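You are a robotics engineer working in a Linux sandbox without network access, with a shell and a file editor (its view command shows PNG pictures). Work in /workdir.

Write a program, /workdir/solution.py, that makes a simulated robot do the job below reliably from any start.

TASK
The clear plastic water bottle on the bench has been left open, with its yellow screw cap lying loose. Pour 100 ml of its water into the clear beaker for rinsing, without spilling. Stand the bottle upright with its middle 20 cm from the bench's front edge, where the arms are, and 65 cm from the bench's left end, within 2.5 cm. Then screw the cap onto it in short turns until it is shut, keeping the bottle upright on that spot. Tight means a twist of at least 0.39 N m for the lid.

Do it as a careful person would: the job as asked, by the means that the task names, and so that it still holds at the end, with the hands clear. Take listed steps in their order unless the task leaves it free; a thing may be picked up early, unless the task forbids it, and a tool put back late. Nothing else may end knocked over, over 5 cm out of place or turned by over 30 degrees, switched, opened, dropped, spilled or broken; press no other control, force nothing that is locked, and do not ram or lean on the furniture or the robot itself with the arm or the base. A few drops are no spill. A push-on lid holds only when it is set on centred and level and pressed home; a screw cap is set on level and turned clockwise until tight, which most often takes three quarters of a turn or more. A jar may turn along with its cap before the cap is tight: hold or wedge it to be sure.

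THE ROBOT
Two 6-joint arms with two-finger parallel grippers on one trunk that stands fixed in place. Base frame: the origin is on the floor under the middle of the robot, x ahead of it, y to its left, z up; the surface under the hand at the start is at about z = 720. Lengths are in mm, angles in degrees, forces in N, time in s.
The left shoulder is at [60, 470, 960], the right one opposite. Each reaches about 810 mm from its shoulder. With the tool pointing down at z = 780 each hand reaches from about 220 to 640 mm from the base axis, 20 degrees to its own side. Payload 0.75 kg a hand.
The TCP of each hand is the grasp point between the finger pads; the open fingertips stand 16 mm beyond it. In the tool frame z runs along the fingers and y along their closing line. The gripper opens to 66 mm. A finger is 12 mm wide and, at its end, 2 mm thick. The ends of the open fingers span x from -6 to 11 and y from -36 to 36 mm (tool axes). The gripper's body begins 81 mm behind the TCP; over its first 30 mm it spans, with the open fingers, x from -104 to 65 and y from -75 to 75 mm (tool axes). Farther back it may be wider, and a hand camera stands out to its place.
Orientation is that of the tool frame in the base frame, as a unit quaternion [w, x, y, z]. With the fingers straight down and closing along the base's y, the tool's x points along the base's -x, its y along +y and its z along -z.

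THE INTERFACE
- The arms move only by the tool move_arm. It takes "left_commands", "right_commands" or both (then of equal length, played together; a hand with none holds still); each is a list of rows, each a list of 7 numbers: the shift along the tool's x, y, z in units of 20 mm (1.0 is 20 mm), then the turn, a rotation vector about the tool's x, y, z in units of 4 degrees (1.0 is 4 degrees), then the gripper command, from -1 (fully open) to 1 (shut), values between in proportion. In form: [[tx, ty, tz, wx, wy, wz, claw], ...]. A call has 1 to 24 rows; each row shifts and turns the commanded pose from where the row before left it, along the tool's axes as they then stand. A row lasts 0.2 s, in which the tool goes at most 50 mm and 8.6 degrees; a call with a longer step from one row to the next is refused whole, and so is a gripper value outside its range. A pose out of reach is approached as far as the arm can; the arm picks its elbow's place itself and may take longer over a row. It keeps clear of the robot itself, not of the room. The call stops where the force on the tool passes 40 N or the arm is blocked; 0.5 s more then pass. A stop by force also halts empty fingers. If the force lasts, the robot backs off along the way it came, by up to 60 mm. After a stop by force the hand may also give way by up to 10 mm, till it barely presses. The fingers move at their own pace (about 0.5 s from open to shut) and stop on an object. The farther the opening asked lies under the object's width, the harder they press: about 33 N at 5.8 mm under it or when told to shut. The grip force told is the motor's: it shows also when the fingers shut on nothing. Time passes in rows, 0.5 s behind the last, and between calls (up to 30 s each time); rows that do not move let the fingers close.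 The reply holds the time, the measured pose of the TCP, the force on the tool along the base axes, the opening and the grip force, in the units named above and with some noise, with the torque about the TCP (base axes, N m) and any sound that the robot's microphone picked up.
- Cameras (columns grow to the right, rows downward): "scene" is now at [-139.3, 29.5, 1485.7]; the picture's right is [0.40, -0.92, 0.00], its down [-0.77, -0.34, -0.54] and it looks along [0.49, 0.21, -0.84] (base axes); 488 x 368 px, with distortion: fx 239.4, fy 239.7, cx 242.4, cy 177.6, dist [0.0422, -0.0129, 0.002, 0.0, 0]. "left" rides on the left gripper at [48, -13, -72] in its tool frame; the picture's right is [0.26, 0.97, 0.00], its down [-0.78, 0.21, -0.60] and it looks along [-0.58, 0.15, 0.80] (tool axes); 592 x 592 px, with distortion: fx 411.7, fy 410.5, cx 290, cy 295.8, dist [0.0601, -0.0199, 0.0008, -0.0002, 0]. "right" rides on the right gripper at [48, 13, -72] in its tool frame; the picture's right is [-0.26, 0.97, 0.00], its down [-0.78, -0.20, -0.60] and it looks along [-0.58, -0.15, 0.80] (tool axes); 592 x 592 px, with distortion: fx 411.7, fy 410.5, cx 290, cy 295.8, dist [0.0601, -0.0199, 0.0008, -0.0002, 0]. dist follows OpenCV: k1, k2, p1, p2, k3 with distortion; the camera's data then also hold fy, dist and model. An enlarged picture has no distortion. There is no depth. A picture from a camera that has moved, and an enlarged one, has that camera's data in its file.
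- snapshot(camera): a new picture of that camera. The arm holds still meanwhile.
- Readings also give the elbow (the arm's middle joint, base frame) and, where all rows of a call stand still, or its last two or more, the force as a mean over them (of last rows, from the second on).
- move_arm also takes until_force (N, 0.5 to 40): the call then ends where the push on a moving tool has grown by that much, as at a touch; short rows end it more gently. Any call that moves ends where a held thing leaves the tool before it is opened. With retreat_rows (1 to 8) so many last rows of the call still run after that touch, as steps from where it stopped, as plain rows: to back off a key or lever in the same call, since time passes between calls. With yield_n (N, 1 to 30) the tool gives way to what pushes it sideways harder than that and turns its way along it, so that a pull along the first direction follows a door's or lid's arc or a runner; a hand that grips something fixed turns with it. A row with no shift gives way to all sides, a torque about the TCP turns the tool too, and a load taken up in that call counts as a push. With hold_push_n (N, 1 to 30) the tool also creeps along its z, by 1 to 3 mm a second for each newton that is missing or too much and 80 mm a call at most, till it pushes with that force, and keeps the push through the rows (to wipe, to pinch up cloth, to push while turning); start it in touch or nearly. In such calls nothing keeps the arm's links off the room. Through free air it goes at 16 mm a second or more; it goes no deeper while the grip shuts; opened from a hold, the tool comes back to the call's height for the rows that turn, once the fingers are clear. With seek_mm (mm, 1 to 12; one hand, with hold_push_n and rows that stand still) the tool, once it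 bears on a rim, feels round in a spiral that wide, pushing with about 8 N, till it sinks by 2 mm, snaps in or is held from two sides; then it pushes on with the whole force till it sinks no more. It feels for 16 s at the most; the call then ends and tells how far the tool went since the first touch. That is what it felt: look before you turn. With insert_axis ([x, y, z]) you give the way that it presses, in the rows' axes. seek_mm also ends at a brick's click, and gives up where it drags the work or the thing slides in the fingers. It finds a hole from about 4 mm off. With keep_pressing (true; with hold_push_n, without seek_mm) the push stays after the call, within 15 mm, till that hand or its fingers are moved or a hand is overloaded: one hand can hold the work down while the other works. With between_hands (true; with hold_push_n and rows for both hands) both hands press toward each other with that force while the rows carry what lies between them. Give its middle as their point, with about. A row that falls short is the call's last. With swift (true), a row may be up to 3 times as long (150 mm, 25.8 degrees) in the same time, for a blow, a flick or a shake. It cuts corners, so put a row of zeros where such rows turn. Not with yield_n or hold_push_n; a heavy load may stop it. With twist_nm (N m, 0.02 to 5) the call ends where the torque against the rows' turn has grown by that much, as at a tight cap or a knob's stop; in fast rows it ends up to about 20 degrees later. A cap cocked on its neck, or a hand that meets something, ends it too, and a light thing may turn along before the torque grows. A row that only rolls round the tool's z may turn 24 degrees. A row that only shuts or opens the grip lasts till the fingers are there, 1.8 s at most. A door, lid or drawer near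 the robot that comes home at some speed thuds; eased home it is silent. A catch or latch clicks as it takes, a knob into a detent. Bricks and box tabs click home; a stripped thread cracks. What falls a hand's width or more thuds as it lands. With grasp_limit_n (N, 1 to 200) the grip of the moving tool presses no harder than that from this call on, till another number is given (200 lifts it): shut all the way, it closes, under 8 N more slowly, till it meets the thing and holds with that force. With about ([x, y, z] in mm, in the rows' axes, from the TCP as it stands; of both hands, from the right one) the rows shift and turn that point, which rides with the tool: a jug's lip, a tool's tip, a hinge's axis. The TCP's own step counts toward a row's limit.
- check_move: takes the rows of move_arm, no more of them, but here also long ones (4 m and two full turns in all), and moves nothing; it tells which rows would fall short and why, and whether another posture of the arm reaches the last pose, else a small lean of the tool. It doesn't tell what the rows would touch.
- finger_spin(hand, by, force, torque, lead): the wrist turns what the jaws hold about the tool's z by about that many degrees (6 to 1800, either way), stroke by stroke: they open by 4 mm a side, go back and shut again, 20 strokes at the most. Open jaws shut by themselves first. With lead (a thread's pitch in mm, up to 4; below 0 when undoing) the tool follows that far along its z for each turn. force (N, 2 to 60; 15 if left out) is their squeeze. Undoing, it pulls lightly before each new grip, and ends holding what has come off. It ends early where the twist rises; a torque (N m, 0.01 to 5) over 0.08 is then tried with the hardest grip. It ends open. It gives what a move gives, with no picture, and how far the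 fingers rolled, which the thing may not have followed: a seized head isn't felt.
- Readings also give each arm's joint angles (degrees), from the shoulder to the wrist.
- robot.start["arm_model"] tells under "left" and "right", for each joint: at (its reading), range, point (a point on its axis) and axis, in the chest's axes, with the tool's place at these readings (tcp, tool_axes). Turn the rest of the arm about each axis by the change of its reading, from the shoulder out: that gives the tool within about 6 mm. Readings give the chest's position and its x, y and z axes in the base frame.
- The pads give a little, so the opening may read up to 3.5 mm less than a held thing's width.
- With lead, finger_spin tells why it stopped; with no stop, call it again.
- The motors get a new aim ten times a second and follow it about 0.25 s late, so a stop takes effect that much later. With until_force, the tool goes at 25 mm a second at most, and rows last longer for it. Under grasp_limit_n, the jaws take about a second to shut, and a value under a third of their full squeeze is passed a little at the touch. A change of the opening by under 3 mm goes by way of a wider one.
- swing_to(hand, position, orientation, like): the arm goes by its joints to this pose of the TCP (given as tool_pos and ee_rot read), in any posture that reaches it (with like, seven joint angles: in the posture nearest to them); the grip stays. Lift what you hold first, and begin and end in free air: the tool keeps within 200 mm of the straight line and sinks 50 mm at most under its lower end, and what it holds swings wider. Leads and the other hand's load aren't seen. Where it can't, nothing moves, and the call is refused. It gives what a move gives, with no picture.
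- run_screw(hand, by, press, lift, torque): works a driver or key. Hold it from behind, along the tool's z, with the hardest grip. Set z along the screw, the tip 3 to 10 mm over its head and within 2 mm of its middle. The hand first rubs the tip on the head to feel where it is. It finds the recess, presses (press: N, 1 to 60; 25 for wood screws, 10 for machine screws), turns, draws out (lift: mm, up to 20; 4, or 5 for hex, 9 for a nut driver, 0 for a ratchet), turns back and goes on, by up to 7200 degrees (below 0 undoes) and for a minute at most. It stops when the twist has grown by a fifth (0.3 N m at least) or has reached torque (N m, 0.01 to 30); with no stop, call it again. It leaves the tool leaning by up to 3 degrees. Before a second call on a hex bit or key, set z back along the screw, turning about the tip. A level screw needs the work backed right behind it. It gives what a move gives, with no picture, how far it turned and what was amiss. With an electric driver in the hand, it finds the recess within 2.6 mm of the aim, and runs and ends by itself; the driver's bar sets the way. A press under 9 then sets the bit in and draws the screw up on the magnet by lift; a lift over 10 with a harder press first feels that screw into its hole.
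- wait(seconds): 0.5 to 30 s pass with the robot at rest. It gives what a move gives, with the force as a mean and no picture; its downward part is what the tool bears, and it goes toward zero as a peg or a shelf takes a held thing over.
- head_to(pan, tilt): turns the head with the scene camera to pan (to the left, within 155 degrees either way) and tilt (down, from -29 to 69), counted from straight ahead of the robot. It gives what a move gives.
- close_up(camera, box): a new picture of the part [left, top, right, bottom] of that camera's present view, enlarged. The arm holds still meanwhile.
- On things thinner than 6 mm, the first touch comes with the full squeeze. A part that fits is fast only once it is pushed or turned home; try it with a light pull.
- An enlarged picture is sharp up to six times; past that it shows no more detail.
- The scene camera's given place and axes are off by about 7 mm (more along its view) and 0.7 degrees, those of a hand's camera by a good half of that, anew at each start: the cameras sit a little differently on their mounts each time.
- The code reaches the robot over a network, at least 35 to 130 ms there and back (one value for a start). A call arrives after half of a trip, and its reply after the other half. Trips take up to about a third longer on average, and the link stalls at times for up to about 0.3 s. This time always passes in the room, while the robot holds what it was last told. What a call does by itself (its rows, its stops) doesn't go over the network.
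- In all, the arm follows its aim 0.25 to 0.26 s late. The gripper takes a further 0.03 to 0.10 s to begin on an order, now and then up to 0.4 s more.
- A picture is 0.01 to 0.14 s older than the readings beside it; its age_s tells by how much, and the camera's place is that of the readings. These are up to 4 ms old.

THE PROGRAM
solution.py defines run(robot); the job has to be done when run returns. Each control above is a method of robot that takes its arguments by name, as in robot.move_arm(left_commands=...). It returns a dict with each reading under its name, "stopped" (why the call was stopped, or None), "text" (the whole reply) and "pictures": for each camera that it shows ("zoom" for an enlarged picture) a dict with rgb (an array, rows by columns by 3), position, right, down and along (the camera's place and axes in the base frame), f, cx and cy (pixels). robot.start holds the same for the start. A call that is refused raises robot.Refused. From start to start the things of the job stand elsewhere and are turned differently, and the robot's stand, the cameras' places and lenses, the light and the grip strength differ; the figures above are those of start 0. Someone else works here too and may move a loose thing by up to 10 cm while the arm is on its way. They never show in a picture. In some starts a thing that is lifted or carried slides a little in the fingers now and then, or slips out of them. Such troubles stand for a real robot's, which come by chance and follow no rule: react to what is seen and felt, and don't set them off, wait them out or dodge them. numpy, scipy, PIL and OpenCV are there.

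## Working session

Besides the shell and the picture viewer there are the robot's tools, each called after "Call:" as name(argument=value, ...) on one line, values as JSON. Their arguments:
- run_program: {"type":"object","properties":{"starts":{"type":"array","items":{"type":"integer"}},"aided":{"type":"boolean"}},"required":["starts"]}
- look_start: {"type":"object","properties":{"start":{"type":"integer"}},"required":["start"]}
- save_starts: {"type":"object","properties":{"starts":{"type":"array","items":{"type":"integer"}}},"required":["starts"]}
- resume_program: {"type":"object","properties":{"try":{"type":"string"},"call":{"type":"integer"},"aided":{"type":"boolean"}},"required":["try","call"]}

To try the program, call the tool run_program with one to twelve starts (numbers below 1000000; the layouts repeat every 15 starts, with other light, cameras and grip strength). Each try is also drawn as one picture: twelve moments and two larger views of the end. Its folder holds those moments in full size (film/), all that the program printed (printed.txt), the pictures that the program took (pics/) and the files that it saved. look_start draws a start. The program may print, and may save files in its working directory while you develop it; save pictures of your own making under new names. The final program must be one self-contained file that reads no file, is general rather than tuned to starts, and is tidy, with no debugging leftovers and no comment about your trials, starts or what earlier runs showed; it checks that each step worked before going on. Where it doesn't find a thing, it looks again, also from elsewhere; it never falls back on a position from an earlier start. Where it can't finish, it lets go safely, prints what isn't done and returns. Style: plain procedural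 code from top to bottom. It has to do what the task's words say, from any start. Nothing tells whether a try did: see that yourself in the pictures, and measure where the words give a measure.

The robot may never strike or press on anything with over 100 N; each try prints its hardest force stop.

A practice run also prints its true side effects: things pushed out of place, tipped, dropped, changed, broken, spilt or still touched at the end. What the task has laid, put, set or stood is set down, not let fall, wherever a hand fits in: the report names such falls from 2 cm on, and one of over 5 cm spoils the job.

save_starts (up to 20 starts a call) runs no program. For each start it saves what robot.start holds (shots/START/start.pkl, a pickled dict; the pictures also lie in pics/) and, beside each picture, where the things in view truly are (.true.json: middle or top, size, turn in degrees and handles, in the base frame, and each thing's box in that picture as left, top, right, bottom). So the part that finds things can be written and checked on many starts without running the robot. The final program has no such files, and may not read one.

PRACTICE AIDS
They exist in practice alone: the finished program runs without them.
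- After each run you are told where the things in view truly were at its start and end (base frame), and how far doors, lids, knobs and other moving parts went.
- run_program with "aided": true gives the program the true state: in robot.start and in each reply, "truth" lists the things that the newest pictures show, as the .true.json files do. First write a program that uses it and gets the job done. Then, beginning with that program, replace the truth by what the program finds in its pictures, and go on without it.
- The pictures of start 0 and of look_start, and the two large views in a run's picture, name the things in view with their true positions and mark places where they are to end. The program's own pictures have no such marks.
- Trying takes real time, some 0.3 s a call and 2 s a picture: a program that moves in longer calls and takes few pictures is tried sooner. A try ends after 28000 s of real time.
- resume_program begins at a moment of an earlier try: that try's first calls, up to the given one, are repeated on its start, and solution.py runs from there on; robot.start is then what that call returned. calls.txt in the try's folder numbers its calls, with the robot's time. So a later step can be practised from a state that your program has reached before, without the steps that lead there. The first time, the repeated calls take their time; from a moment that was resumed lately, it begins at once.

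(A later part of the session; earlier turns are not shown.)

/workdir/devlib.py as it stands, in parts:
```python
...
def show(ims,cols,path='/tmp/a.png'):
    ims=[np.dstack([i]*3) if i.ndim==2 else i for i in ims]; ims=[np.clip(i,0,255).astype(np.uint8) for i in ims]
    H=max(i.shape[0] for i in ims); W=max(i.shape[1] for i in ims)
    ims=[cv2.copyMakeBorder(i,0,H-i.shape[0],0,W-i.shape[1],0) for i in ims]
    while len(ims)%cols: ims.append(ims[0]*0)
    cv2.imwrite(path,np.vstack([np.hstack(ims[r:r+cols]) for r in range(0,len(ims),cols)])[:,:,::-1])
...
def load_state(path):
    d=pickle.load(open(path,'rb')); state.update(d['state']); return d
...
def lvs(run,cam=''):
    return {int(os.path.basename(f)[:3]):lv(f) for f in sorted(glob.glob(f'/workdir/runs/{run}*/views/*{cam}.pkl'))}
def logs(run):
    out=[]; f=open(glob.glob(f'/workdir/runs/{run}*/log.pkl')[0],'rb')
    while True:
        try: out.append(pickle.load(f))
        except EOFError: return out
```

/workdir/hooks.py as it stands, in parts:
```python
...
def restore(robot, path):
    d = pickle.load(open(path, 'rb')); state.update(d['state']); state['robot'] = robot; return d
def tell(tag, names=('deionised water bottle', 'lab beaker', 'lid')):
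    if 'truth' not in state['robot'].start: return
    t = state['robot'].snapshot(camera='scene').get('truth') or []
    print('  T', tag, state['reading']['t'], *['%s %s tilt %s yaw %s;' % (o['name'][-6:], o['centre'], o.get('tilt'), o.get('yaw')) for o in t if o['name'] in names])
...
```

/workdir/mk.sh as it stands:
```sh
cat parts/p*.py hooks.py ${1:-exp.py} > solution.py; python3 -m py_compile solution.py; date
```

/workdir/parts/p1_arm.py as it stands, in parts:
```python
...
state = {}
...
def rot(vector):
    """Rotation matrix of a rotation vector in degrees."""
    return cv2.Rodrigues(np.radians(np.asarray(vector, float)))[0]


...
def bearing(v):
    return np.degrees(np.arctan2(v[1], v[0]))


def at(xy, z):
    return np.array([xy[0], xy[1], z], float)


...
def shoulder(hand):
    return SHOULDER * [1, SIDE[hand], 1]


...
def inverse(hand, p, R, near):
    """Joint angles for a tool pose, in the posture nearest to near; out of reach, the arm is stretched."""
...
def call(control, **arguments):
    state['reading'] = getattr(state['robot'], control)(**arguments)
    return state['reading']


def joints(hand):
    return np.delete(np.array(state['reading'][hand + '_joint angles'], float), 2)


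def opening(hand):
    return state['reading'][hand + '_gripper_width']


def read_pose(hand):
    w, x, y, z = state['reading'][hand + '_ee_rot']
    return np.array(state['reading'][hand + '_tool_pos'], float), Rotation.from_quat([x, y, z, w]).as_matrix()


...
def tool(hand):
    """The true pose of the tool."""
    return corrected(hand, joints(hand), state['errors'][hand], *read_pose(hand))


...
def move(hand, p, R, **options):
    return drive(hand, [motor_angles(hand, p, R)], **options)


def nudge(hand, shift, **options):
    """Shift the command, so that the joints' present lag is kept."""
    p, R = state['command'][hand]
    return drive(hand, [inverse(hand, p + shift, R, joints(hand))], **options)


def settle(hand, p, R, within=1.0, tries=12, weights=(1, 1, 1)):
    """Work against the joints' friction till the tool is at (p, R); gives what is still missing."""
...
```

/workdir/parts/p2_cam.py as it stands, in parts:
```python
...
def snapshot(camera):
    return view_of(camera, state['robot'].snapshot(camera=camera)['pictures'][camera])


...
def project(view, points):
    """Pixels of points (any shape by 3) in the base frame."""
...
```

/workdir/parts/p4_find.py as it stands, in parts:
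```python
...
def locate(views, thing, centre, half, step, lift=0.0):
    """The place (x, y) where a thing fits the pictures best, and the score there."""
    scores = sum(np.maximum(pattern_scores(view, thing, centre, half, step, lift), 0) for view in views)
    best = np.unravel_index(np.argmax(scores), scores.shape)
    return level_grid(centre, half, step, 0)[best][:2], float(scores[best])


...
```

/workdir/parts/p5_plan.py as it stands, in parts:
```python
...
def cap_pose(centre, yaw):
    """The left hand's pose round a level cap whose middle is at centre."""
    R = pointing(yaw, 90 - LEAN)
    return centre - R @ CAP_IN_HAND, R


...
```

Call:
resume_program(try="011_start8", call=173, aided=true)

```text
start 8: the program ran to its end; ended at 210 s after 47 calls; force stops 2, the hardest at 40 N; side effects: water bottle is still touched; water bottle/cap is still touched; picture: runs/012_start8/film.png
truly, at the start (base frame, mm): deionised water bottle middle [612.0, -98.0, 826.0], turned 11.0 degrees; lab beaker middle [477.0, 108.0, 767.0], turned 6.0 degrees; bench top top [610.0, -320.0, 720.0], turned -90.0 degrees; lid middle [390.0, 100.0, 726.0], turned -90.0 degrees; sponge middle [570.0, 230.0, 735.0]; connector part middle [624.0, -786.0, 761.0], turned -94.0 degrees; board two forty-two socket contacts middle [648.0, -743.0, 749.0], slid to -0.0 (shut 0.0, open 2.0); circuit board middle [662.0, -744.0, 749.0], turned -94.0 degrees; tweezers middle [582.0, -939.0, 724.0], turned -90.0 degrees; tweezer leaf middle [577.0, -932.0, 724.0], turned to -0.0 degrees (shut 0.0, open 4.0)
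truly, at the end (base frame, mm): deionised water bottle middle [456.0, 13.0, 827.0], turned 25.0 degrees; lab beaker middle [477.0, 108.0, 767.0], turned 6.0 degrees; bench top top [610.0, -320.0, 720.0], turned -90.0 degrees; lid middle [454.0, 14.0, 948.0], turned -138.0 degrees; tester switch middle [657.0, 0.0, 746.0], turned to -12.0 degrees (shut -12.0, open 12.0); tester socket contacts middle [698.0, 100.0, 773.0], slid to -0.0 (shut 0.0, open 2.0); sponge middle [570.0, 230.0, 735.0]; continuity tester middle [720.0, 60.0, 748.0], turned -90.0 degrees; lot card middle [590.0, -300.0, 721.0], turned -95.0 degrees; parts scale tare button middle [814.0, -125.0, 739.0], slid to -0.0 (shut 0.0, open 2.0); connector part middle [604.0, -385.0, 736.0], turned -98.0 degrees; part tray middle [750.0, -300.0, 724.0], turned -90.0 degrees
truly, parts that move: board two forty-two socket contacts slides from 0 (shut) to 2 (open) mm: -0 at the start, -0 to -0 on the way, -0 at the end; tweezer leaf turns from 0 (shut) to 4 (open) degrees: -0 at the start, -0 to -0 on the way, -0 at the end; ioniser fan turns from 0 (shut) to 360 (open) degrees: -0 at the start, -0 to -0 on the way, -0 at the end; ioniser switch turns from -12 (shut) to 12 (open) degrees: -12 at the start, -12 to -12 on the way, -12 at the end; tester switch turns from -12 (shut) to 12 (open) degrees: -12 at the start, -12 to -12 on the way, -12 at the end; test button slides from 0 (shut) to 3 (open) mm: -0 at the start, -0 to -0 on the way, -0 at the end; parts scale tare button slides from 0 (shut) to 2 (open) mm: -0 at the start, -0 to -0 on the way, -0 at the end; tester socket contacts slides from 0 (shut) to 2 (open) mm: -0 at the start, -0 to -0 on the way, -0 at the end
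5 ] yaw 29.5 F [18.1, -21.5, 12.6] [0.38, 0.26, 0.12] R [0.5, -0.4, 1.0] -0.07 30.6
935 cap [ 0.12 -0.12  6.09] yaw 29.7 F [2.7, 0.9, 5.7] [-0.34, -0.2, -0.11] R [0.1, 0.3, 0.9] -0.08 30.6
933 cap [ 0.26 -0.63  6.02] yaw 29.6 F [-4.6, 7.2, 8.9] [-0.18, -0.31, -0.07] R [-0.6, 0.3, -0.8] -0.04 30.6
931 cap [ 0.33 -0.82  6.44] yaw 29.3 F [-13.2, 17.1, 16.1] [0.38, -0.02, 0.1] R [0.3, -0.6, 0.4] 0.03 30.6
stopped: stopped in row 1 (left hand): the force on the tool passed its limit at 40 N (the readings are from after the stop); the commanded pose is now the measured one
929 cap [ 0.97 -2.09  0.42] yaw 28.2 F [-1.7, 2.7, -1.2] [-0.04, 0.06, 0.03] R [-2.6, -3.4, 0.6] 0.02 31.7
  T seated 201.9 bottle [456.0, 13.0, 827.0] tilt 0 yaw 25.0; beaker [477.0, 108.0, 767.0] tilt 0 yaw 6.0; lid [450.0, 11.0, 937.0] tilt 18 yaw -79.0;
KEPT seated call 38
20 cap [ 2.97 -2.81  0.48] yaw 19.6 F [16.1, -21.7, 7.8] [0.48, 0.22, 0.16] R [0.6, -1.5, -0.7] 0.07 31.7
10 cap [ 4.1  -1.91 -0.07] yaw 11.3 F [14.7, -18.9, 5.7] [0.45, 0.23, 0.06] R [-0.1, 0.4, 0.2] -0.11 31.7
0 cap [ 4.53 -1.38 -0.03] yaw 1.0 F [14.9, -17.2, 4.3] [0.39, 0.22, 0.04] R [1.1, -0.2, -0.5] -0.06 31.7
-10 cap [ 4.93 -0.77 -2.65] yaw -8.1 F [14.9, -15.3, 2.3] [0.22, 0.03, 0.02] R [-0.2, -0.3, 0.6] -0.04 31.7
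-20 cap [ 3.48 -0.38 -0.48] yaw -16.9 F [-9.9, 9.9, -5.9] [-0.28, -0.34, 0.08] R [-0.3, -0.3, -0.3] -0.01 31.7
-30 cap [ 3.51 -1.31 12.26] yaw -24.8 F [-21.0, 19.3, -4.9] [-0.24, -0.36, 0.1] R [0.2, 0.8, 1.3] 0.05 31.7
  T turned 209.3 bottle [456.0, 13.0, 827.0] tilt 0 yaw 25.0; beaker [477.0, 108.0, 767.0] tilt 0 yaw 6.0; lid [454.0, 14.0, 948.0] tilt 22 yaw -138.0;
t: 209.3
left_tool_pos: [455.6, 17.5, 953.2]
left_ee_rot: [0.152, 0.62, 0.763, -0.103]
left_force: [-21.0, 19.3, -4.9]
left_wrist_torque: [-0.24, -0.36, 0.1]
left_gripper_width: 31.7
left_gripper_force: 33.2
left_joint angles: [45.7, 39.4, 0.0, 53.4, 10.3, 68.6, -34.8]
left_elbow: [224.7, 300.8, 1154.3]
right_tool_pos: [459.4, 5.4, 829.4]
right_ee_rot: [0.578, -0.347, 0.68, 0.289]
right_force: [0.2, 0.8, 1.3]
right_wrist_torque: [0.14, -0.18, 0.05]
right_gripper_width: 59.9
right_gripper_force: 31.8
right_joint angles: [48.3, 48.2, 0.0, 99.3, -7.0, -48.2, 3.3]
right_elbow: [238.6, -270.9, 1115.5]
left joints allow a turn about the tool's z of: [140.0, -210.0]
chest position: [-0.2, 0.2, 960.1]
chest axes: [[1.0, 0.0, 0.0], [0.0, 1.0, 0.0], [0.0, 0.0, 1.0]]
head pan, tilt: [0.0, 48.0]
stops so far: 2, the hardest at 40 N
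KEPT turned call 47
```

```bash
cd /workdir && cat runs/012_start8/printed.txt | head -n 18; cat > t10.py <<'EOF'
from devlib import *
V=lvs('012'); print(list(V))
show([v['rgb'][::-1,::-1] if v['camera']=='left' else v['rgb'] for v in V.values()],3)
load_state('runs/011_start8/over.pkl')
for a in logs('012'):
    state['reading']=r=a['reading']; p,R=tool('left'); q=joints('left'); 
    print(a['n'],(p+R@[1.4,-.2,12]-[457.6,9.6,933]).round(1),r['left_force'],(inverse('left',*a['cmd']['left'],q)-q).round(1),q,'STOP' if r['stopped'] else '')
EOF
python3 t10.py | head -n 38
```

```text
settle left 4 [-0.3  0.   0.7] [-0.  -0.2  0.1]
(array([460. ,   9.9]), 0.5740461945533752)
settle left 11 [-0.  -1.1  3.5] [-0.5 -0.1 -0.1]
over cap [0.   1.15 6.46] yaw 31.2 F [-9.3, 13.9, -3.8] [-0.29, -0.35, -0.12] R [-0.3, -0.5, -0.2] -0.05 30.6
  T over 192.3 bottle [455.0, 14.0, 827.0] tilt 0 yaw 26.0; beaker [477.0, 108.0, 767.0] tilt 0 yaw 6.0; lid [449.0, 14.0, 939.0] tilt 0 yaw -82.0;
941 cap [0.19 0.56 6.33] yaw 30.1 F [8.8, -10.8, 6.1] [0.28, -0.04, 0.04] R [0.6, 0.0, 1.1] -0.1 30.6
939 cap [0.19 0.56 6.33] yaw 30.1 F [8.8, -10.8, 6.1] [0.28, -0.04, 0.04] R [0.6, 0.0, 1.1] -0.1 30.6
937 cap [ 0.92 -0.1   6.5 ] yaw 29.5 F [18.1, -21.5, 12.6] [0.38, 0.26, 0.12] R [0.5, -0.4, 1.0] -0.07 30.6
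935 cap [ 0.12 -0.12  6.09] yaw 29.7 F [2.7, 0.9, 5.7] [-0.34, -0.2, -0.11] R [0.1, 0.3, 0.9] -0.08 30.6
933 cap [ 0.26 -0.63  6.02] yaw 29.6 F [-4.6, 7.2, 8.9] [-0.18, -0.31, -0.07] R [-0.6, 0.3, -0.8] -0.04 30.6
931 cap [ 0.33 -0.82  6.44] yaw 29.3 F [-13.2, 17.1, 16.1] [0.38, -0.02, 0.1] R [0.3, -0.6, 0.4] 0.03 30.6
stopped: stopped in row 1 (left hand): the force on the tool passed its limit at 40 N (the readings are from after the stop); the commanded pose is now the measured one
929 cap [ 0.97 -2.09  0.42] yaw 28.2 F [-1.7, 2.7, -1.2] [-0.04, 0.06, 0.03] R [-2.6, -3.4, 0.6] 0.02 31.7
  T seated 201.9 bottle [456.0, 13.0, 827.0] tilt 0 yaw 25.0; beaker [477.0, 108.0, 767.0] tilt 0 yaw 6.0; lid [450.0, 11.0, 937.0] tilt 18 yaw -79.0;
KEPT seated call 38
20 cap [ 2.97 -2.81  0.48] yaw 19.6 F [16.1, -21.7, 7.8] [0.48, 0.22, 0.16] R [0.6, -1.5, -0.7] 0.07 31.7
10 cap [ 4.1  -1.91 -0.07] yaw 11.3 F [14.7, -18.9, 5.7] [0.45, 0.23, 0.06] R [-0.1, 0.4, 0.2] -0.11 31.7
0 cap [ 4.53 -1.38 -0.03] yaw 1.0 F [14.9, -17.2, 4.3] [0.39, 0.22, 0.04] R [1.1, -0.2, -0.5] -0.06 31.7
[7, 38, 39, 47, 48]
2 [-3.5 -0.8 49.5] [-16.6, 23.3, -7.6] [ -4.1   0.6   1.5  11.6  -3.2 -33.2] [ 53.7  39.9  45.  -13.2  78.   35.6] 
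3 [-2.3 -2.2 32.3] [-19.1, 26.1, -9.0] [-0.4  0.5 -0.4  0.3  0.4 -0. ] [ 53.7  42.4  43.3 -13.2  79.1  36.2] 
4 [ 0.  -0.6 29.4] [-8.9, 10.3, -0.7] [-0.3  2.6 -1.3 -0.1  1.   0.3] [ 53.3  42.7  43.2 -12.7  79.   36.4] 
5 [ 0.4 -0.3 27.5] [1.7, -4.0, 6.5] [-0.6  2.7 -1.   0.3  0.7  0.2] [ 53.2  42.9  43.3 -12.8  79.   36.6] 
6 [ 0.3 -0.  24.3] [4.2, -7.5, 7.4] [-0.6  2.5 -0.4  0.1  0.3  0.6] [ 53.2  43.1  43.4 -12.8  78.9  36.1] 
8 [ 1.5  0.3 19. ] [4.8, -7.5, 7.4] [-0.5  2.6 -1.3  0.2  1.2  0.2] [ 53.2  43.1  44.5 -13.1  77.8  36.2] 
9 [ 1.4  0.8 13.9] [7.7, -9.5, 6.2] [-0.5  2.5 -1.2  0.1  1.   0.3] [ 53.2  43.   45.6 -13.2  77.   36.4] 
10 [ 0.1 -0.  13.2] [6.3, -6.0, 7.5] [-0.6  2.2 -0.1  0.2  0.1  0.4] [ 53.4  43.   45.7 -13.3  77.   36.7] 
11 [-0.5  0.3  6.8] [4.5, -5.2, 1.2] [-0.5  2.  -1.1  0.4  0.9  0.3] [ 53.4  43.   46.9 -13.3  76.   37. ] 
12 [-1.8 -0.4  6.6] [-3.9, 3.8, -3.7] [-0.6  1.7 -1.   0.2  0.8  0.2] [ 53.4  43.   46.9 -12.8  76.   37. ] 
13 [0.2 0.8 6.8] [-2.3, 0.0, -3.1] [-0.5  1.4 -0.9  0.5  0.7  0.3] [ 53.2  43.   46.9 -12.9  76.   36.8] 
14 [0.8 1.6 7.3] [9.5, -12.9, -1.2] [-0.6  0.9 -0.8  0.6  0.4  0.3] [ 53.2  43.   46.9 -13.2  76.   36.8] 
15 [ 1.2  0.1 11.9] [8.3, -11.6, -2.9] [-0.5  0.7 -0.7  0.2  0.5  0.5] [ 53.2  42.6  46.9 -13.   75.7  36.7] 
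16 [ 0.3 -1.3 14.1] [21.7, -28.4, 4.9] [-0.5  0.3 -0.8  0.3  0.5  0.5] [ 53.3  42.3  47.  -13.   75.4  36.7] 
17 [-0.9 -0.  13.5] [-3.8, 7.2, -8.3] [-0.3  0.4 -0.6  0.3  0.1  0.4] [ 53.3  42.3  46.9 -12.9  75.9  36.9] 
18 [-0.8  0.2 14. ] [3.3, -5.2, -2.1] [-0.3  0.8 -0.7  0.3  0.3  0.4] [ 53.3  42.3  46.9 -12.9  76.   37. ] 
19 [-0.2 -0.7 14.6] [-4.8, 6.5, -3.6] [-0.3  1.  -0.5  0.2  0.3  0.7] [ 53.3  42.3  46.8 -13.   75.8  36.7] 
20 [ 2.1 -1.1 16.8] [-16.0, 23.0, -6.8] [-0.3  1.4 -0.1  0.3  0.1  0.7] [ 53.3  42.3  46.6 -13.4  75.5  36.7] 
21 [ 1.5 -1.2 14.5] [-6.7, 9.5, 0.1] [-0.3  1.8  0.1  0.1 -0.   0.4] [ 53.3  42.5  46.6 -13.3  75.6  37.1] 
22 [0.1 1.2 6.5] [0.9, -1.4, 4.1] [-0.3  2.2 -0.3  0.2  0.   0.7] [ 53.3  42.8  47.3 -13.3  75.7  37.1] 
23 [0.  1.1 6.5] [-9.3, 13.9, -3.8] [-0.4  2.3 -0.   0.5  0.3  0.5] [ 53.3  42.9  47.3 -13.3  75.7  37. ] 
25 [0.2 0.6 6.3] [2.8, -3.8, 3.8] [-0.3  2.3 -0.3  0.5  0.7  0.6] [ 53.2  42.8  47.3 -13.   75.4  36.7] 
26 [0.2 0.6 6.3] [8.8, -10.8, 6.1] [-0.3  2.1 -0.3  0.6  0.3  0.7] [ 53.2  42.8  47.4 -12.9  75.4  36.6] 
27 [ 1.1 -0.2  6.6] [15.9, -20.8, 11.5] [-0.2  1.9 -0.4  0.6  0.8  0.6] [ 53.2  42.7  47.6 -13.   74.8  36.9] 
28 [ 0.9 -0.1  6.5] [18.1, -21.5, 12.6] [-0.2  2.  -0.4  0.6  0.6  0.8] [ 53.3  42.4  48.3 -13.2  74.2  37.1] 
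29 [ 0.8 -0.2  6.6] [4.1, -3.1, 6.3] [-0.2  2.2 -0.4  0.6  0.8  0.6] [ 53.3  42.2  48.7 -13.2  73.9  37.5] 
30 [ 0.1 -0.1  6.1] [2.7, 0.9, 5.7] [-0.2  2.5 -0.2  0.8  0.5  0.6] [ 53.4  42.2  48.7 -13.4  74.1  37.6] 
31 [-0.1 -0.2  6. ] [-2.2, 3.5, 7.1] [-0.2  2.9 -0.3  0.8  0.8  0.8] [ 53.4  42.2  48.7 -13.4  74.1  37.3] 
32 [ 0.3 -0.6  6. ] [-4.6, 7.2, 8.9] [-0.2  3.3 -0.2  0.9  0.8  0.4] [ 53.4  42.2  48.7 -13.3  73.9  37.3] 
33 [ 0.1 -0.6  6. ] [-4.3, 4.0, 15.1] [-0.2  4.  -0.2  1.   0.7  0.4] [ 53.3  42.2  48.7 -13.2  74.   37.3] 
34 [ 0.3 -0.8  6.4] [-13.2, 17.1, 16.1] [-0.3  4.3  0.4  1.2  0.4  0.5] [ 53.3  42.3  48.5 -13.2  74.   37.2] 
35 [ 1.6 -2.   6.4] [7.4, -11.3, 30.4] [-0.4  5.   0.7  1.3  0.5  0.5] [ 53.3  42.2  48.7 -13.2  73.5  37.2] 
36 [ 1.  -2.1  0.4] [-1.7, 2.7, -1.2] [-0.4  5.4  0.4  1.3  0.9  0.9] [ 53.3  42.2  49.9 -13.2  72.3  36.9] STOP
40 [ 3.  -2.8  0.5] [16.1, -21.7, 7.8] [ 1.1  1.3 -2.5 -3.   3.1 10.9] [ 52.2  40.9  52.4 -10.2  69.1  26.1] 
41 [ 4.1 -1.9 -0.1] [14.7, -18.9, 5.7] [ 1.2  0.7 -1.5 -3.2  2.1 11.5] [51.  39.5 55.  -6.8 66.3 14.3] 
42 [ 4.5 -1.4 -0. ] [14.9, -17.2, 4.3] [ 1.6 -0.2 -0.  -4.2  0.6 12.3] [49.4 39.1 55.8 -2.  65.2  1.6] 
43 [ 4.9 -0.8 -2.6] [14.9, -15.3, 2.3] [ 1.5 -0.8  0.5 -4.2 -0.2 12.5] [ 48.1  39.1  56.4   2.2  64.7 -10.9] 
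```

View /tmp/a.png

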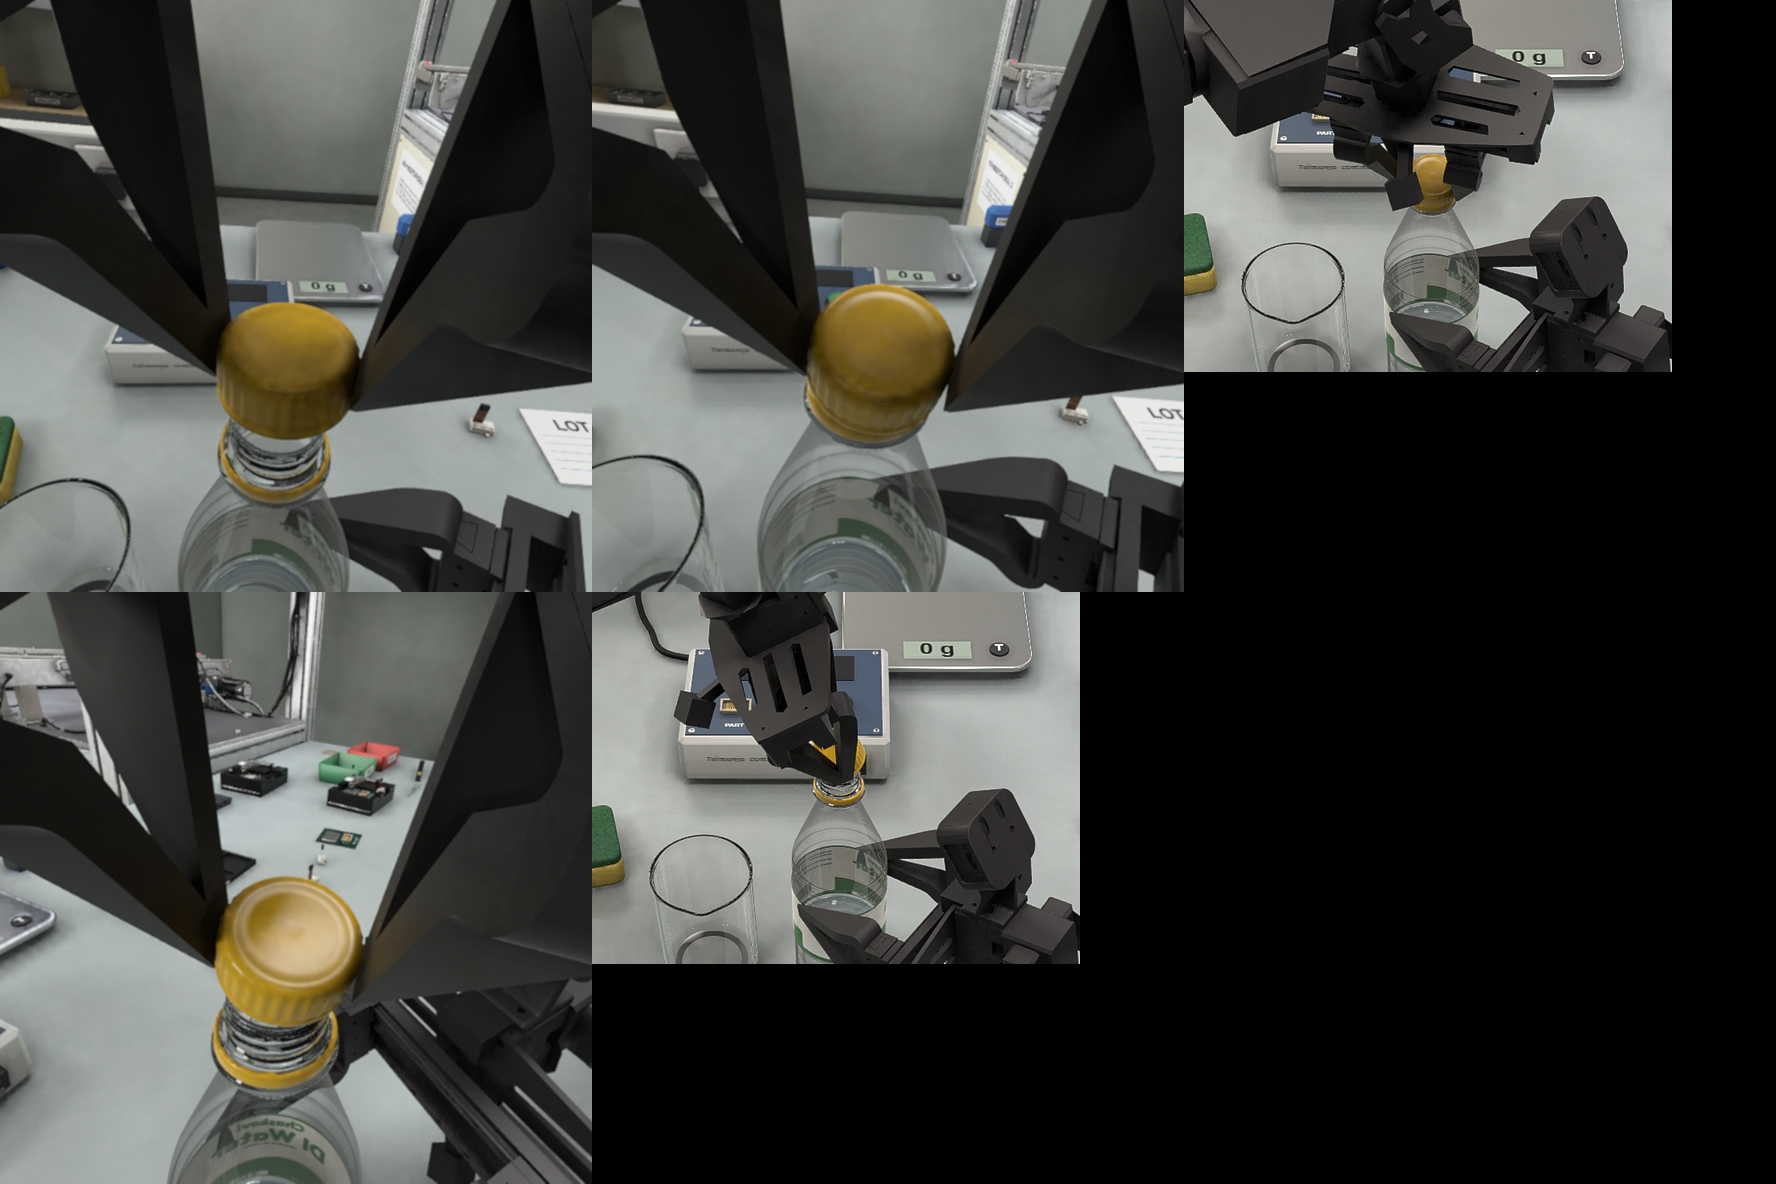

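```bash
cd /workdir && cat > t10.py <<'EOF'
from devlib import *
load_state('runs/011_start8/over.pkl')
for run,sel in (('011',range(92,122,2)),('012',range(2,30,2))):
  for a in logs(run):
    state['reading']=r=a['reading']
    if a['n'] in sel: print(run,a['n'],r['t'],tool('right')[0],joints('right'),r['right_force'],opening('right'))
a=np.radians(np.arange(0,360,6.)); C=np.c_[np.cos(a),np.sin(a),0*a]
V=[lvs('011')[109],lvs('011')[122],lvs('012')[7]]
ims=[]
for v in V:
    for lift in (-4,-2,0,2,4): print(lift,*locate([v],'bottle',(458,9),10,.2,lift),end=' | ')
    print(v['p'])
    c=locate([v],'bottle',(458,9),10,.2)[0]
    im=cv2.resize(v['rgb'],None,fx=3,fy=3,interpolation=cv2.INTER_CUBIC)
    for rr,z in ((14.5,199.5),(12,213)):
        for u in project(v,at(c,720+z)+rr*C): cv2.circle(im,tuple(np.round(u*3+1).astype(int)),1,(255,0,0),-1)
    ims.append(im[::-1,::-1][880:1750,600:1150])
show(ims,3)
EOF
python3 t10.py
```

```text
011 92 151.1 [455.98   6.39 831.11] [ 48.4  47.8  99.7  -7.7 -47.7   3.6] [-8.0, -9.5, 8.4] 58.8
011 94 152.6 [456.37   6.09 831.  ] [ 48.3  47.9  99.6  -8.  -47.9   4.1] [-4.7, -6.0, 7.7] 58.8
011 96 154.7 [456.15   6.59 830.9 ] [ 48.3  48.1  99.5  -8.1 -48.3   3.9] [-3.3, -3.0, 6.4] 58.4
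011 102 159.3 [456.57   6.5  830.51] [ 48.4  48.1  99.5  -7.6 -48.1   3.8] [0.4, 0.0, -0.5] 58.9
011 106 163.3 [456.48   6.59 830.52] [ 48.4  48.1  99.5  -7.5 -48.    3.8] [0.5, 0.7, 0.4] 58.9
011 108 164.9 [456.48   6.59 830.52] [ 48.4  48.1  99.5  -7.5 -48.    3.8] [2.0, 0.2, 0.0] 58.9
011 110 166.1 [456.48   6.59 830.52] [ 48.4  48.1  99.5  -7.5 -48.    3.8] [1.3, 0.8, -0.5] 58.9
011 112 167.7 [456.48   6.59 830.52] [ 48.4  48.1  99.5  -7.5 -48.    3.8] [2.2, 0.3, -0.2] 58.9
011 114 169.3 [456.48   6.59 830.52] [ 48.4  48.1  99.5  -7.5 -48.    3.8] [1.0, 0.2, 0.0] 58.9
011 116 171.0 [456.48   6.6  830.52] [ 48.4  48.   99.5  -7.5 -48.    3.7] [0.7, 0.4, -0.8] 58.9
011 118 172.5 [456.48   6.6  830.52] [ 48.4  48.   99.5  -7.5 -48.    3.7] [0.8, -0.7, 0.1] 58.9
011 120 174.2 [456.38   6.6  830.52] [ 48.4  48.   99.5  -7.5 -48.    3.7] [0.5, 0.8, -0.1] 58.9
012 2 176.1 [458.29   6.01 830.52] [ 48.4  48.2  99.3  -7.1 -48.2   3.1] [0.6, 0.5, 0.3] 60.1
012 4 177.7 [458.29   6.01 830.52] [ 48.4  48.2  99.3  -7.1 -48.2   3.1] [-0.4, -1.0, 1.4] 60.1
012 6 179.2 [458.28   6.01 830.52] [ 48.4  48.2  99.3  -7.1 -48.3   3.1] [-0.7, 0.4, 0.2] 60.1
012 8 180.4 [458.28   6.01 830.52] [ 48.4  48.2  99.3  -7.1 -48.3   3.1] [-0.1, 0.1, -0.3] 60.1
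012 10 181.9 [458.28   6.01 830.52] [ 48.4  48.2  99.3  -7.1 -48.3   3.1] [0.5, 0.3, 0.8] 60.1
012 12 183.7 [458.28   6.01 830.52] [ 48.4  48.2  99.3  -7.1 -48.3   3.1] [0.4, 0.7, -0.1] 60.1
012 14 185.2 [458.28   6.01 830.52] [ 48.4  48.2  99.3  -7.1 -48.3   3.1] [-0.6, -0.4, -0.2] 60.1
012 16 186.8 [458.28   6.01 830.52] [ 48.4  48.3  99.3  -7.1 -48.3   3.1] [0.2, -0.3, -0.2] 60.1
012 18 188.3 [458.28   6.01 830.52] [ 48.4  48.3  99.3  -7.1 -48.3   3.1] [0.2, 0.4, 0.4] 60.1
012 20 189.9 [458.28   6.01 830.42] [ 48.4  48.3  99.3  -7.1 -48.3   3.1] [0.2, 0.1, 0.8] 60.1
012 22 191.5 [458.28   6.01 830.42] [ 48.4  48.3  99.3  -7.1 -48.3   3.1] [-0.4, 0.5, 0.4] 60.1
012 26 193.9 [458.58   5.7  830.53] [ 48.3  48.3  99.3  -7.1 -48.3   3.3] [0.6, 0.0, 1.1] 60.1
012 28 195.4 [458.78   5.5  830.63] [ 48.3  48.3  99.3  -7.  -48.3   3.4] [0.5, -0.4, 1.0] 60.1
-4 [459.2   9. ] 0.7566919922828674 | -2 [458.4   9.4] 0.7525361776351929 | 0 [457.6   9.8] 0.7286925315856934 | 2 [456.8  10.4] 0.6752857565879822 | 4 [456.8  10.2] 0.6369088888168335 | [ 402.05   51.03 1054.18]
-4 [459.6   8.4] 0.5414741039276123 | -2 [458.6   8.8] 0.5498669743537903 | 0 [457.8   9.4] 0.5554232001304626 | 2 [456.8   9.8] 0.5537043213844299 | 4 [457.2   9.6] 0.570095419883728 | [ 401.62   50.37 1028.92]
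-4 [462.2   9. ] 0.5480639338493347 | -2 [461.    9.6] 0.5682611465454102 | 0 [459.8  10. ] 0.589562177658081 | 2 [458.6  10. ] 0.589335560798645 | 4 [457.6  10.2] 0.5595910549163818 | [ 388.46   18.58 1021.98]
```

View /tmp/a.png

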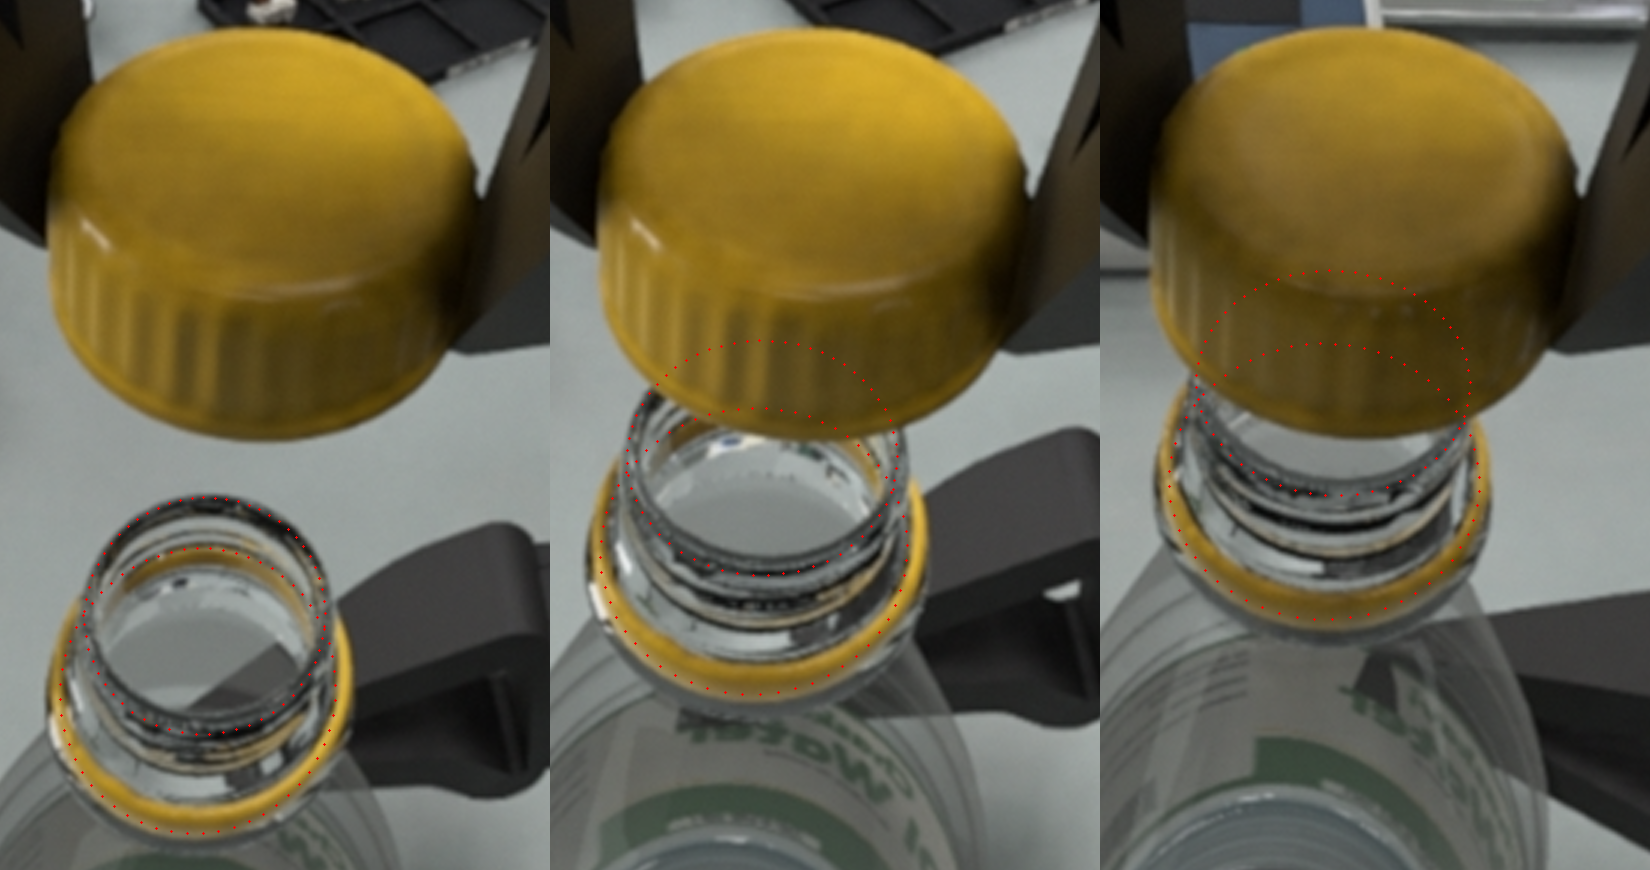

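```bash
cd /workdir
cat > exp.py <<'EOF'


def run(robot):
    global CAP_IN_HAND
    d = restore(robot, '/workdir/runs/011_start8/over.pkl')
    CAP_IN_HAND = np.array([1.4, -0.2, 12.0])
    place = np.array([457.6, 9.6]); yaw = bearing(place - shoulder('left')[:2]) + 30
    H = rot(Z * yaw)
    def report(tag):
        p, R = tool('left'); r = state['reading']
        print(tag, 'cap', H.T @ (p + R @ CAP_IN_HAND - at(place, 933)), 'yaw %.1f' % (bearing(R[:, 2]) - yaw), 'F', r['left_force'], 'R', tool('right')[0], opening('left'))
    for off in ((0, 0), (2, 0), (0, 2)):
        move('left', *cap_pose(at(place, 985), yaw), turn=4, rest=2)
        place, score = locate([snapshot('left')], 'bottle', place, 10, 0.2); print(place, score)
        aim = place + H[:2, :2] @ off
        move('left', *cap_pose(at(aim, 965), yaw), step=10)
        for z in (960, 955, 950, 946, 943, 941, 939, 937, 935):
            settle('left', *cap_pose(at(aim, z), yaw), 0.5, 1); report(z)
        R = tool('left')[1]
        r = call('move_arm', left_commands=[[0] * 6 + [1]] * 3, hold_push_n=8, seek_mm=4, insert_axis=(R.T @ -Z).tolist())
        print(r['stopped'], [l for l in r['text'].split('\n') if ':' not in l[:22]]); report('seek'); tell('seek')
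        state['command']['left'] = read_pose('left')
        snapshot('left')
        nudge('left', 40 * Z, step=8); report('up')
EOF
./mk.sh
```

```text
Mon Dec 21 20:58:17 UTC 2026
```

Call:
resume_program(try="011_start8", call=173, aided=true)

```text
start 8: the program ran to its end; ended at 244 s after 48 calls; force stops 1, the hardest at 40 N; side effects: water bottle is still touched; water bottle/cap is still touched; picture: runs/013_start8/film.png
truly, at the start (base frame, mm): deionised water bottle middle [612.0, -98.0, 826.0], turned 11.0 degrees; lab beaker middle [477.0, 108.0, 767.0], turned 6.0 degrees; bench top top [610.0, -320.0, 720.0], turned -90.0 degrees; lid middle [390.0, 100.0, 726.0], turned -90.0 degrees; sponge middle [570.0, 230.0, 735.0]; connector part middle [624.0, -786.0, 761.0], turned -94.0 degrees; board two forty-two socket contacts middle [648.0, -743.0, 749.0], slid to -0.0 (shut 0.0, open 2.0); circuit board middle [662.0, -744.0, 749.0], turned -94.0 degrees; tweezers middle [582.0, -939.0, 724.0], turned -90.0 degrees; tweezer leaf middle [577.0, -932.0, 724.0], turned to -0.0 degrees (shut 0.0, open 4.0)
truly, at the end (base frame, mm): deionised water bottle middle [458.0, 16.0, 842.0], turned 26.0 degrees; lab beaker middle [477.0, 108.0, 767.0], turned 6.0 degrees; bench top top [610.0, -320.0, 720.0], turned -90.0 degrees; lid middle [457.0, 16.0, 948.0], turned -82.0 degrees; test button middle [700.0, 18.0, 776.0], slid to -0.0 (shut 0.0, open 3.0); tester socket contacts middle [698.0, 100.0, 773.0], slid to -0.0 (shut 0.0, open 2.0); sponge middle [570.0, 230.0, 735.0]; creased connector part middle [609.0, -190.0, 736.0], turned -105.0 degrees; continuity tester middle [720.0, 60.0, 748.0], turned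 -90.0 degrees; lot card middle [590.0, -300.0, 721.0], turned -95.0 degrees; parts scale tare button middle [814.0, -125.0, 739.0], slid to -0.0 (shut 0.0, open 2.0); connector part middle [604.0, -385.0, 736.0], turned -98.0 degrees; part tray middle [750.0, -300.0, 724.0], turned -90.0 degrees
truly, parts that move: board two forty-two socket contacts slides from 0 (shut) to 2 (open) mm: -0 at the start, -0 to -0 on the way, -0 at the end; tweezer leaf turns from 0 (shut) to 4 (open) degrees: -0 at the start, -0 to -0 on the way, -0 at the end; tester switch turns from -12 (shut) to 12 (open) degrees: -12 at the start, -12 to -12 on the way, -12 at the end; test button slides from 0 (shut) to 3 (open) mm: -0 at the start, -0 to -0 on the way, -0 at the end; tester socket contacts slides from 0 (shut) to 2 (open) mm: -0 at the start, -0 to -0 on the way, -0 at the end; parts scale tare button slides from 0 (shut) to 2 (open) mm: -0 at the start, -0 to -0 on the way, -0 at the end

941 cap [1.87 0.58 7.12] yaw 0.6 F [6.4, -8.4, 7.8] R [459.1    5.6  830.43] 30.7
939 cap [ 1.8   0.11 -0.27] yaw 0.1 F [14.3, -18.0, 8.6] R [458.9    5.7  830.43] 30.8
937 cap [ 1.83  0.02 -0.26] yaw 0.1 F [11.7, -14.1, 4.3] R [458.9    5.7  830.43] 30.7
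935 cap [ 1.65  0.09 -0.32] yaw 1.0 F [18.9, -24.8, 8.8] R [458.8    5.7  830.43] 30.7
None ["left joints allow a turn about the tool's z of: [210.0, -130.0]", 'the left tool went since the first touch: [0.9, -0.9, -0.8]']
seek cap [ 3.53 -0.64 -0.67] yaw -1.8 F [-16.5, 19.6, 10.2] R [460.09   4.91 830.53] 30.7
  T seek 224.8 bottle [457.0, 12.0, 827.0] tilt 1 yaw 26.0; beaker [477.0, 108.0, 767.0] tilt 0 yaw 6.0; lid [457.0, 11.0, 933.0] tilt 0 yaw -83.0;
up cap [ 0.88 -0.13  6.3 ] yaw 1.3 F [-15.0, 19.8, -7.4] R [458.78   6.11 831.13] 30.7
[461.2   8.2] 0.5611598491668701
960 cap [-0.96  2.03  5.78] yaw 2.4 F [13.5, -19.4, 2.6] R [458.78   5.61 830.63] 30.7
955 cap [ 0.17  3.93 12.37] yaw 2.3 F [22.6, -30.6, 4.7] R [458.88   5.61 830.63] 30.7
950 cap [-0.11  3.24 17.46] yaw 0.2 F [19.0, -25.6, 3.9] R [458.88   5.61 830.63] 30.7
946 cap [-0.05  3.01 17.77] yaw -0.4 F [6.3, -7.2, -1.7] R [458.88   5.61 830.63] 30.7
943 cap [ 0.9   1.82 11.42] yaw -0.4 F [19.5, -25.5, 4.7] R [458.88   5.61 830.63] 30.7
941 cap [-0.23  1.58  9.07] yaw -0.0 F [19.2, -26.0, 4.7] R [458.99   5.6  830.63] 30.7
939 cap [-0.67  1.63  5.28] yaw -0.1 F [21.1, -26.5, 4.1] R [458.99   5.6  830.63] 30.7
937 cap [-1.07  1.83  5.36] yaw 0.2 F [-3.5, 4.2, -7.0] R [458.89   5.6  830.63] 30.7
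935 cap [-1.54  0.99  5.59] yaw -0.5 F [9.9, -14.0, 1.9] R [458.99   5.6  830.63] 30.7
stopped in row 3 (left hand): it sank and bears again, or is held from two sides; the commanded pose is now the measured one ["left joints allow a turn about the tool's z of: [210.0, -130.0]", 'the left tool went since the first touch: [3.8, -0.2, -6.5]', 'stopped in row 3 (left hand): it sank and bears again, or is held from two sides; the commanded pose is now the measured one']
seek cap [ 4.87  1.06 -1.32] yaw -4.1 F [12.9, -16.4, 8.0] R [460.79   4.51 830.23] 30.7
  T seek 242.0 bottle [457.0, 12.0, 827.0] tilt 0 yaw 26.0; beaker [477.0, 108.0, 767.0] tilt 0 yaw 6.0; lid [458.0, 12.0, 933.0] tilt 0 yaw -83.0;
stopped: stopped in row 6 (left hand): the force on the tool passed its limit at 40 N (the readings are from after the stop); the commanded pose is now the measured one
up cap [ 2.12  4.84 14.02] yaw -2.4 F [13.5, -18.8, 9.4] R [460.87   8.98 845.62] 30.7
```

```bash
cd /workdir && head -n 24 runs/013_start8/printed.txt | cut -c1-250; cat > t10.py <<'EOF'
from devlib import *
V=lvs('013'); print(list(V))
show([v['rgb'][::-1,::-1][200:,100:500] for v in V.values()],3)
EOF
python3 t10.py
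```

```text
[460.4   9.8] 0.7325299382209778
960 cap [-0.28 -1.67 32.71] yaw -0.2 F [3.9, -5.9, 6.4] R [458.38   6.11 830.72] 30.7
955 cap [ 0.07 -0.29 21.47] yaw 0.3 F [5.0, -8.2, 6.8] R [458.38   6.11 830.72] 30.7
950 cap [-0.23 -0.09 15.45] yaw 0.5 F [6.6, -8.4, 7.4] R [458.38   6.11 830.72] 30.7
946 cap [ 0.58  1.56 14.35] yaw 0.3 F [6.0, -8.8, 6.5] R [458.38   6.11 830.72] 30.7
943 cap [ 0.6   0.92 10.77] yaw 0.0 F [5.6, -8.2, 7.8] R [458.38   6.11 830.72] 30.7
941 cap [0.42 1.05 7.76] yaw -0.0 F [6.2, -8.6, 6.9] R [458.38   6.11 830.72] 30.7
939 cap [-0.01  0.18  7.16] yaw -0.1 F [6.7, -7.9, 6.3] R [458.38   6.11 830.72] 30.7
937 cap [ 0.17 -0.28  6.15] yaw 0.2 F [7.1, -7.8, 6.7] R [458.38   6.11 830.62] 30.7
935 cap [ 1.72 -1.    6.17] yaw -0.8 F [14.7, -21.0, 15.4] R [458.68   5.61 830.73] 30.7
stopped in row 3 (left hand): it sank and bears again, or is held from two sides; the commanded pose is now the measured one ["left joints allow a turn about the tool's z of: [210.0, -130.0]", 'the left tool went since the first touch: [3.2, -0.3, -6
seek cap [ 4.93 -0.22 -0.44] yaw -1.9 F [12.9, -18.0, 7.4] R [459.59   5.01 830.63] 30.7
  T seek 195.7 bottle [457.0, 13.0, 827.0] tilt 1 yaw 25.0; beaker [477.0, 108.0, 767.0] tilt 0 yaw 6.0; lid [457.0, 12.0, 933.0] tilt 1 yaw -82.0;
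up cap [ 4.19  0.6  31.81] yaw -1.4 F [-9.6, 13.8, -8.8] R [459.09   6.6  832.03] 30.7
[461.8   9.2] 0.7278750538825989
960 cap [ 2.41 -0.14 32.51] yaw -0.2 F [3.3, -5.0, 7.2] R [459.     6.2  831.43] 30.7
955 cap [ 2.49  0.13 23.79] yaw -0.1 F [3.5, -5.6, 7.1] R [459.1    6.1  831.23] 30.7
950 cap [ 2.99 -0.12 18.79] yaw 0.1 F [3.9, -5.7, 8.1] R [459.1    6.   831.12] 30.7
946 cap [ 2.4   0.29 12.65] yaw 0.0 F [5.9, -6.3, 7.4] R [459.1    5.7  830.72] 30.7
943 cap [1.97 0.59 9.43] yaw 0.2 F [5.6, -7.4, 6.7] R [459.1    5.6  830.62] 30.7
941 cap [1.87 0.58 7.12] yaw 0.6 F [6.4, -8.4, 7.8] R [459.1    5.6  830.43] 30.7
939 cap [ 1.8   0.11 -0.27] yaw 0.1 F [14.3, -18.0, 8.6] R [458.9    5.7  830.43] 30.8
937 cap [ 1.83  0.02 -0.26] yaw 0.1 F [11.7, -14.1, 4.3] R [458.9    5.7  830.43] 30.7
935 cap [ 1.65  0.09 -0.32] yaw 1.0 F [18.9, -24.8, 8.8] R [458.8    5.7  830.43] 30.7
[3, 16, 19, 32, 35, 48]
```

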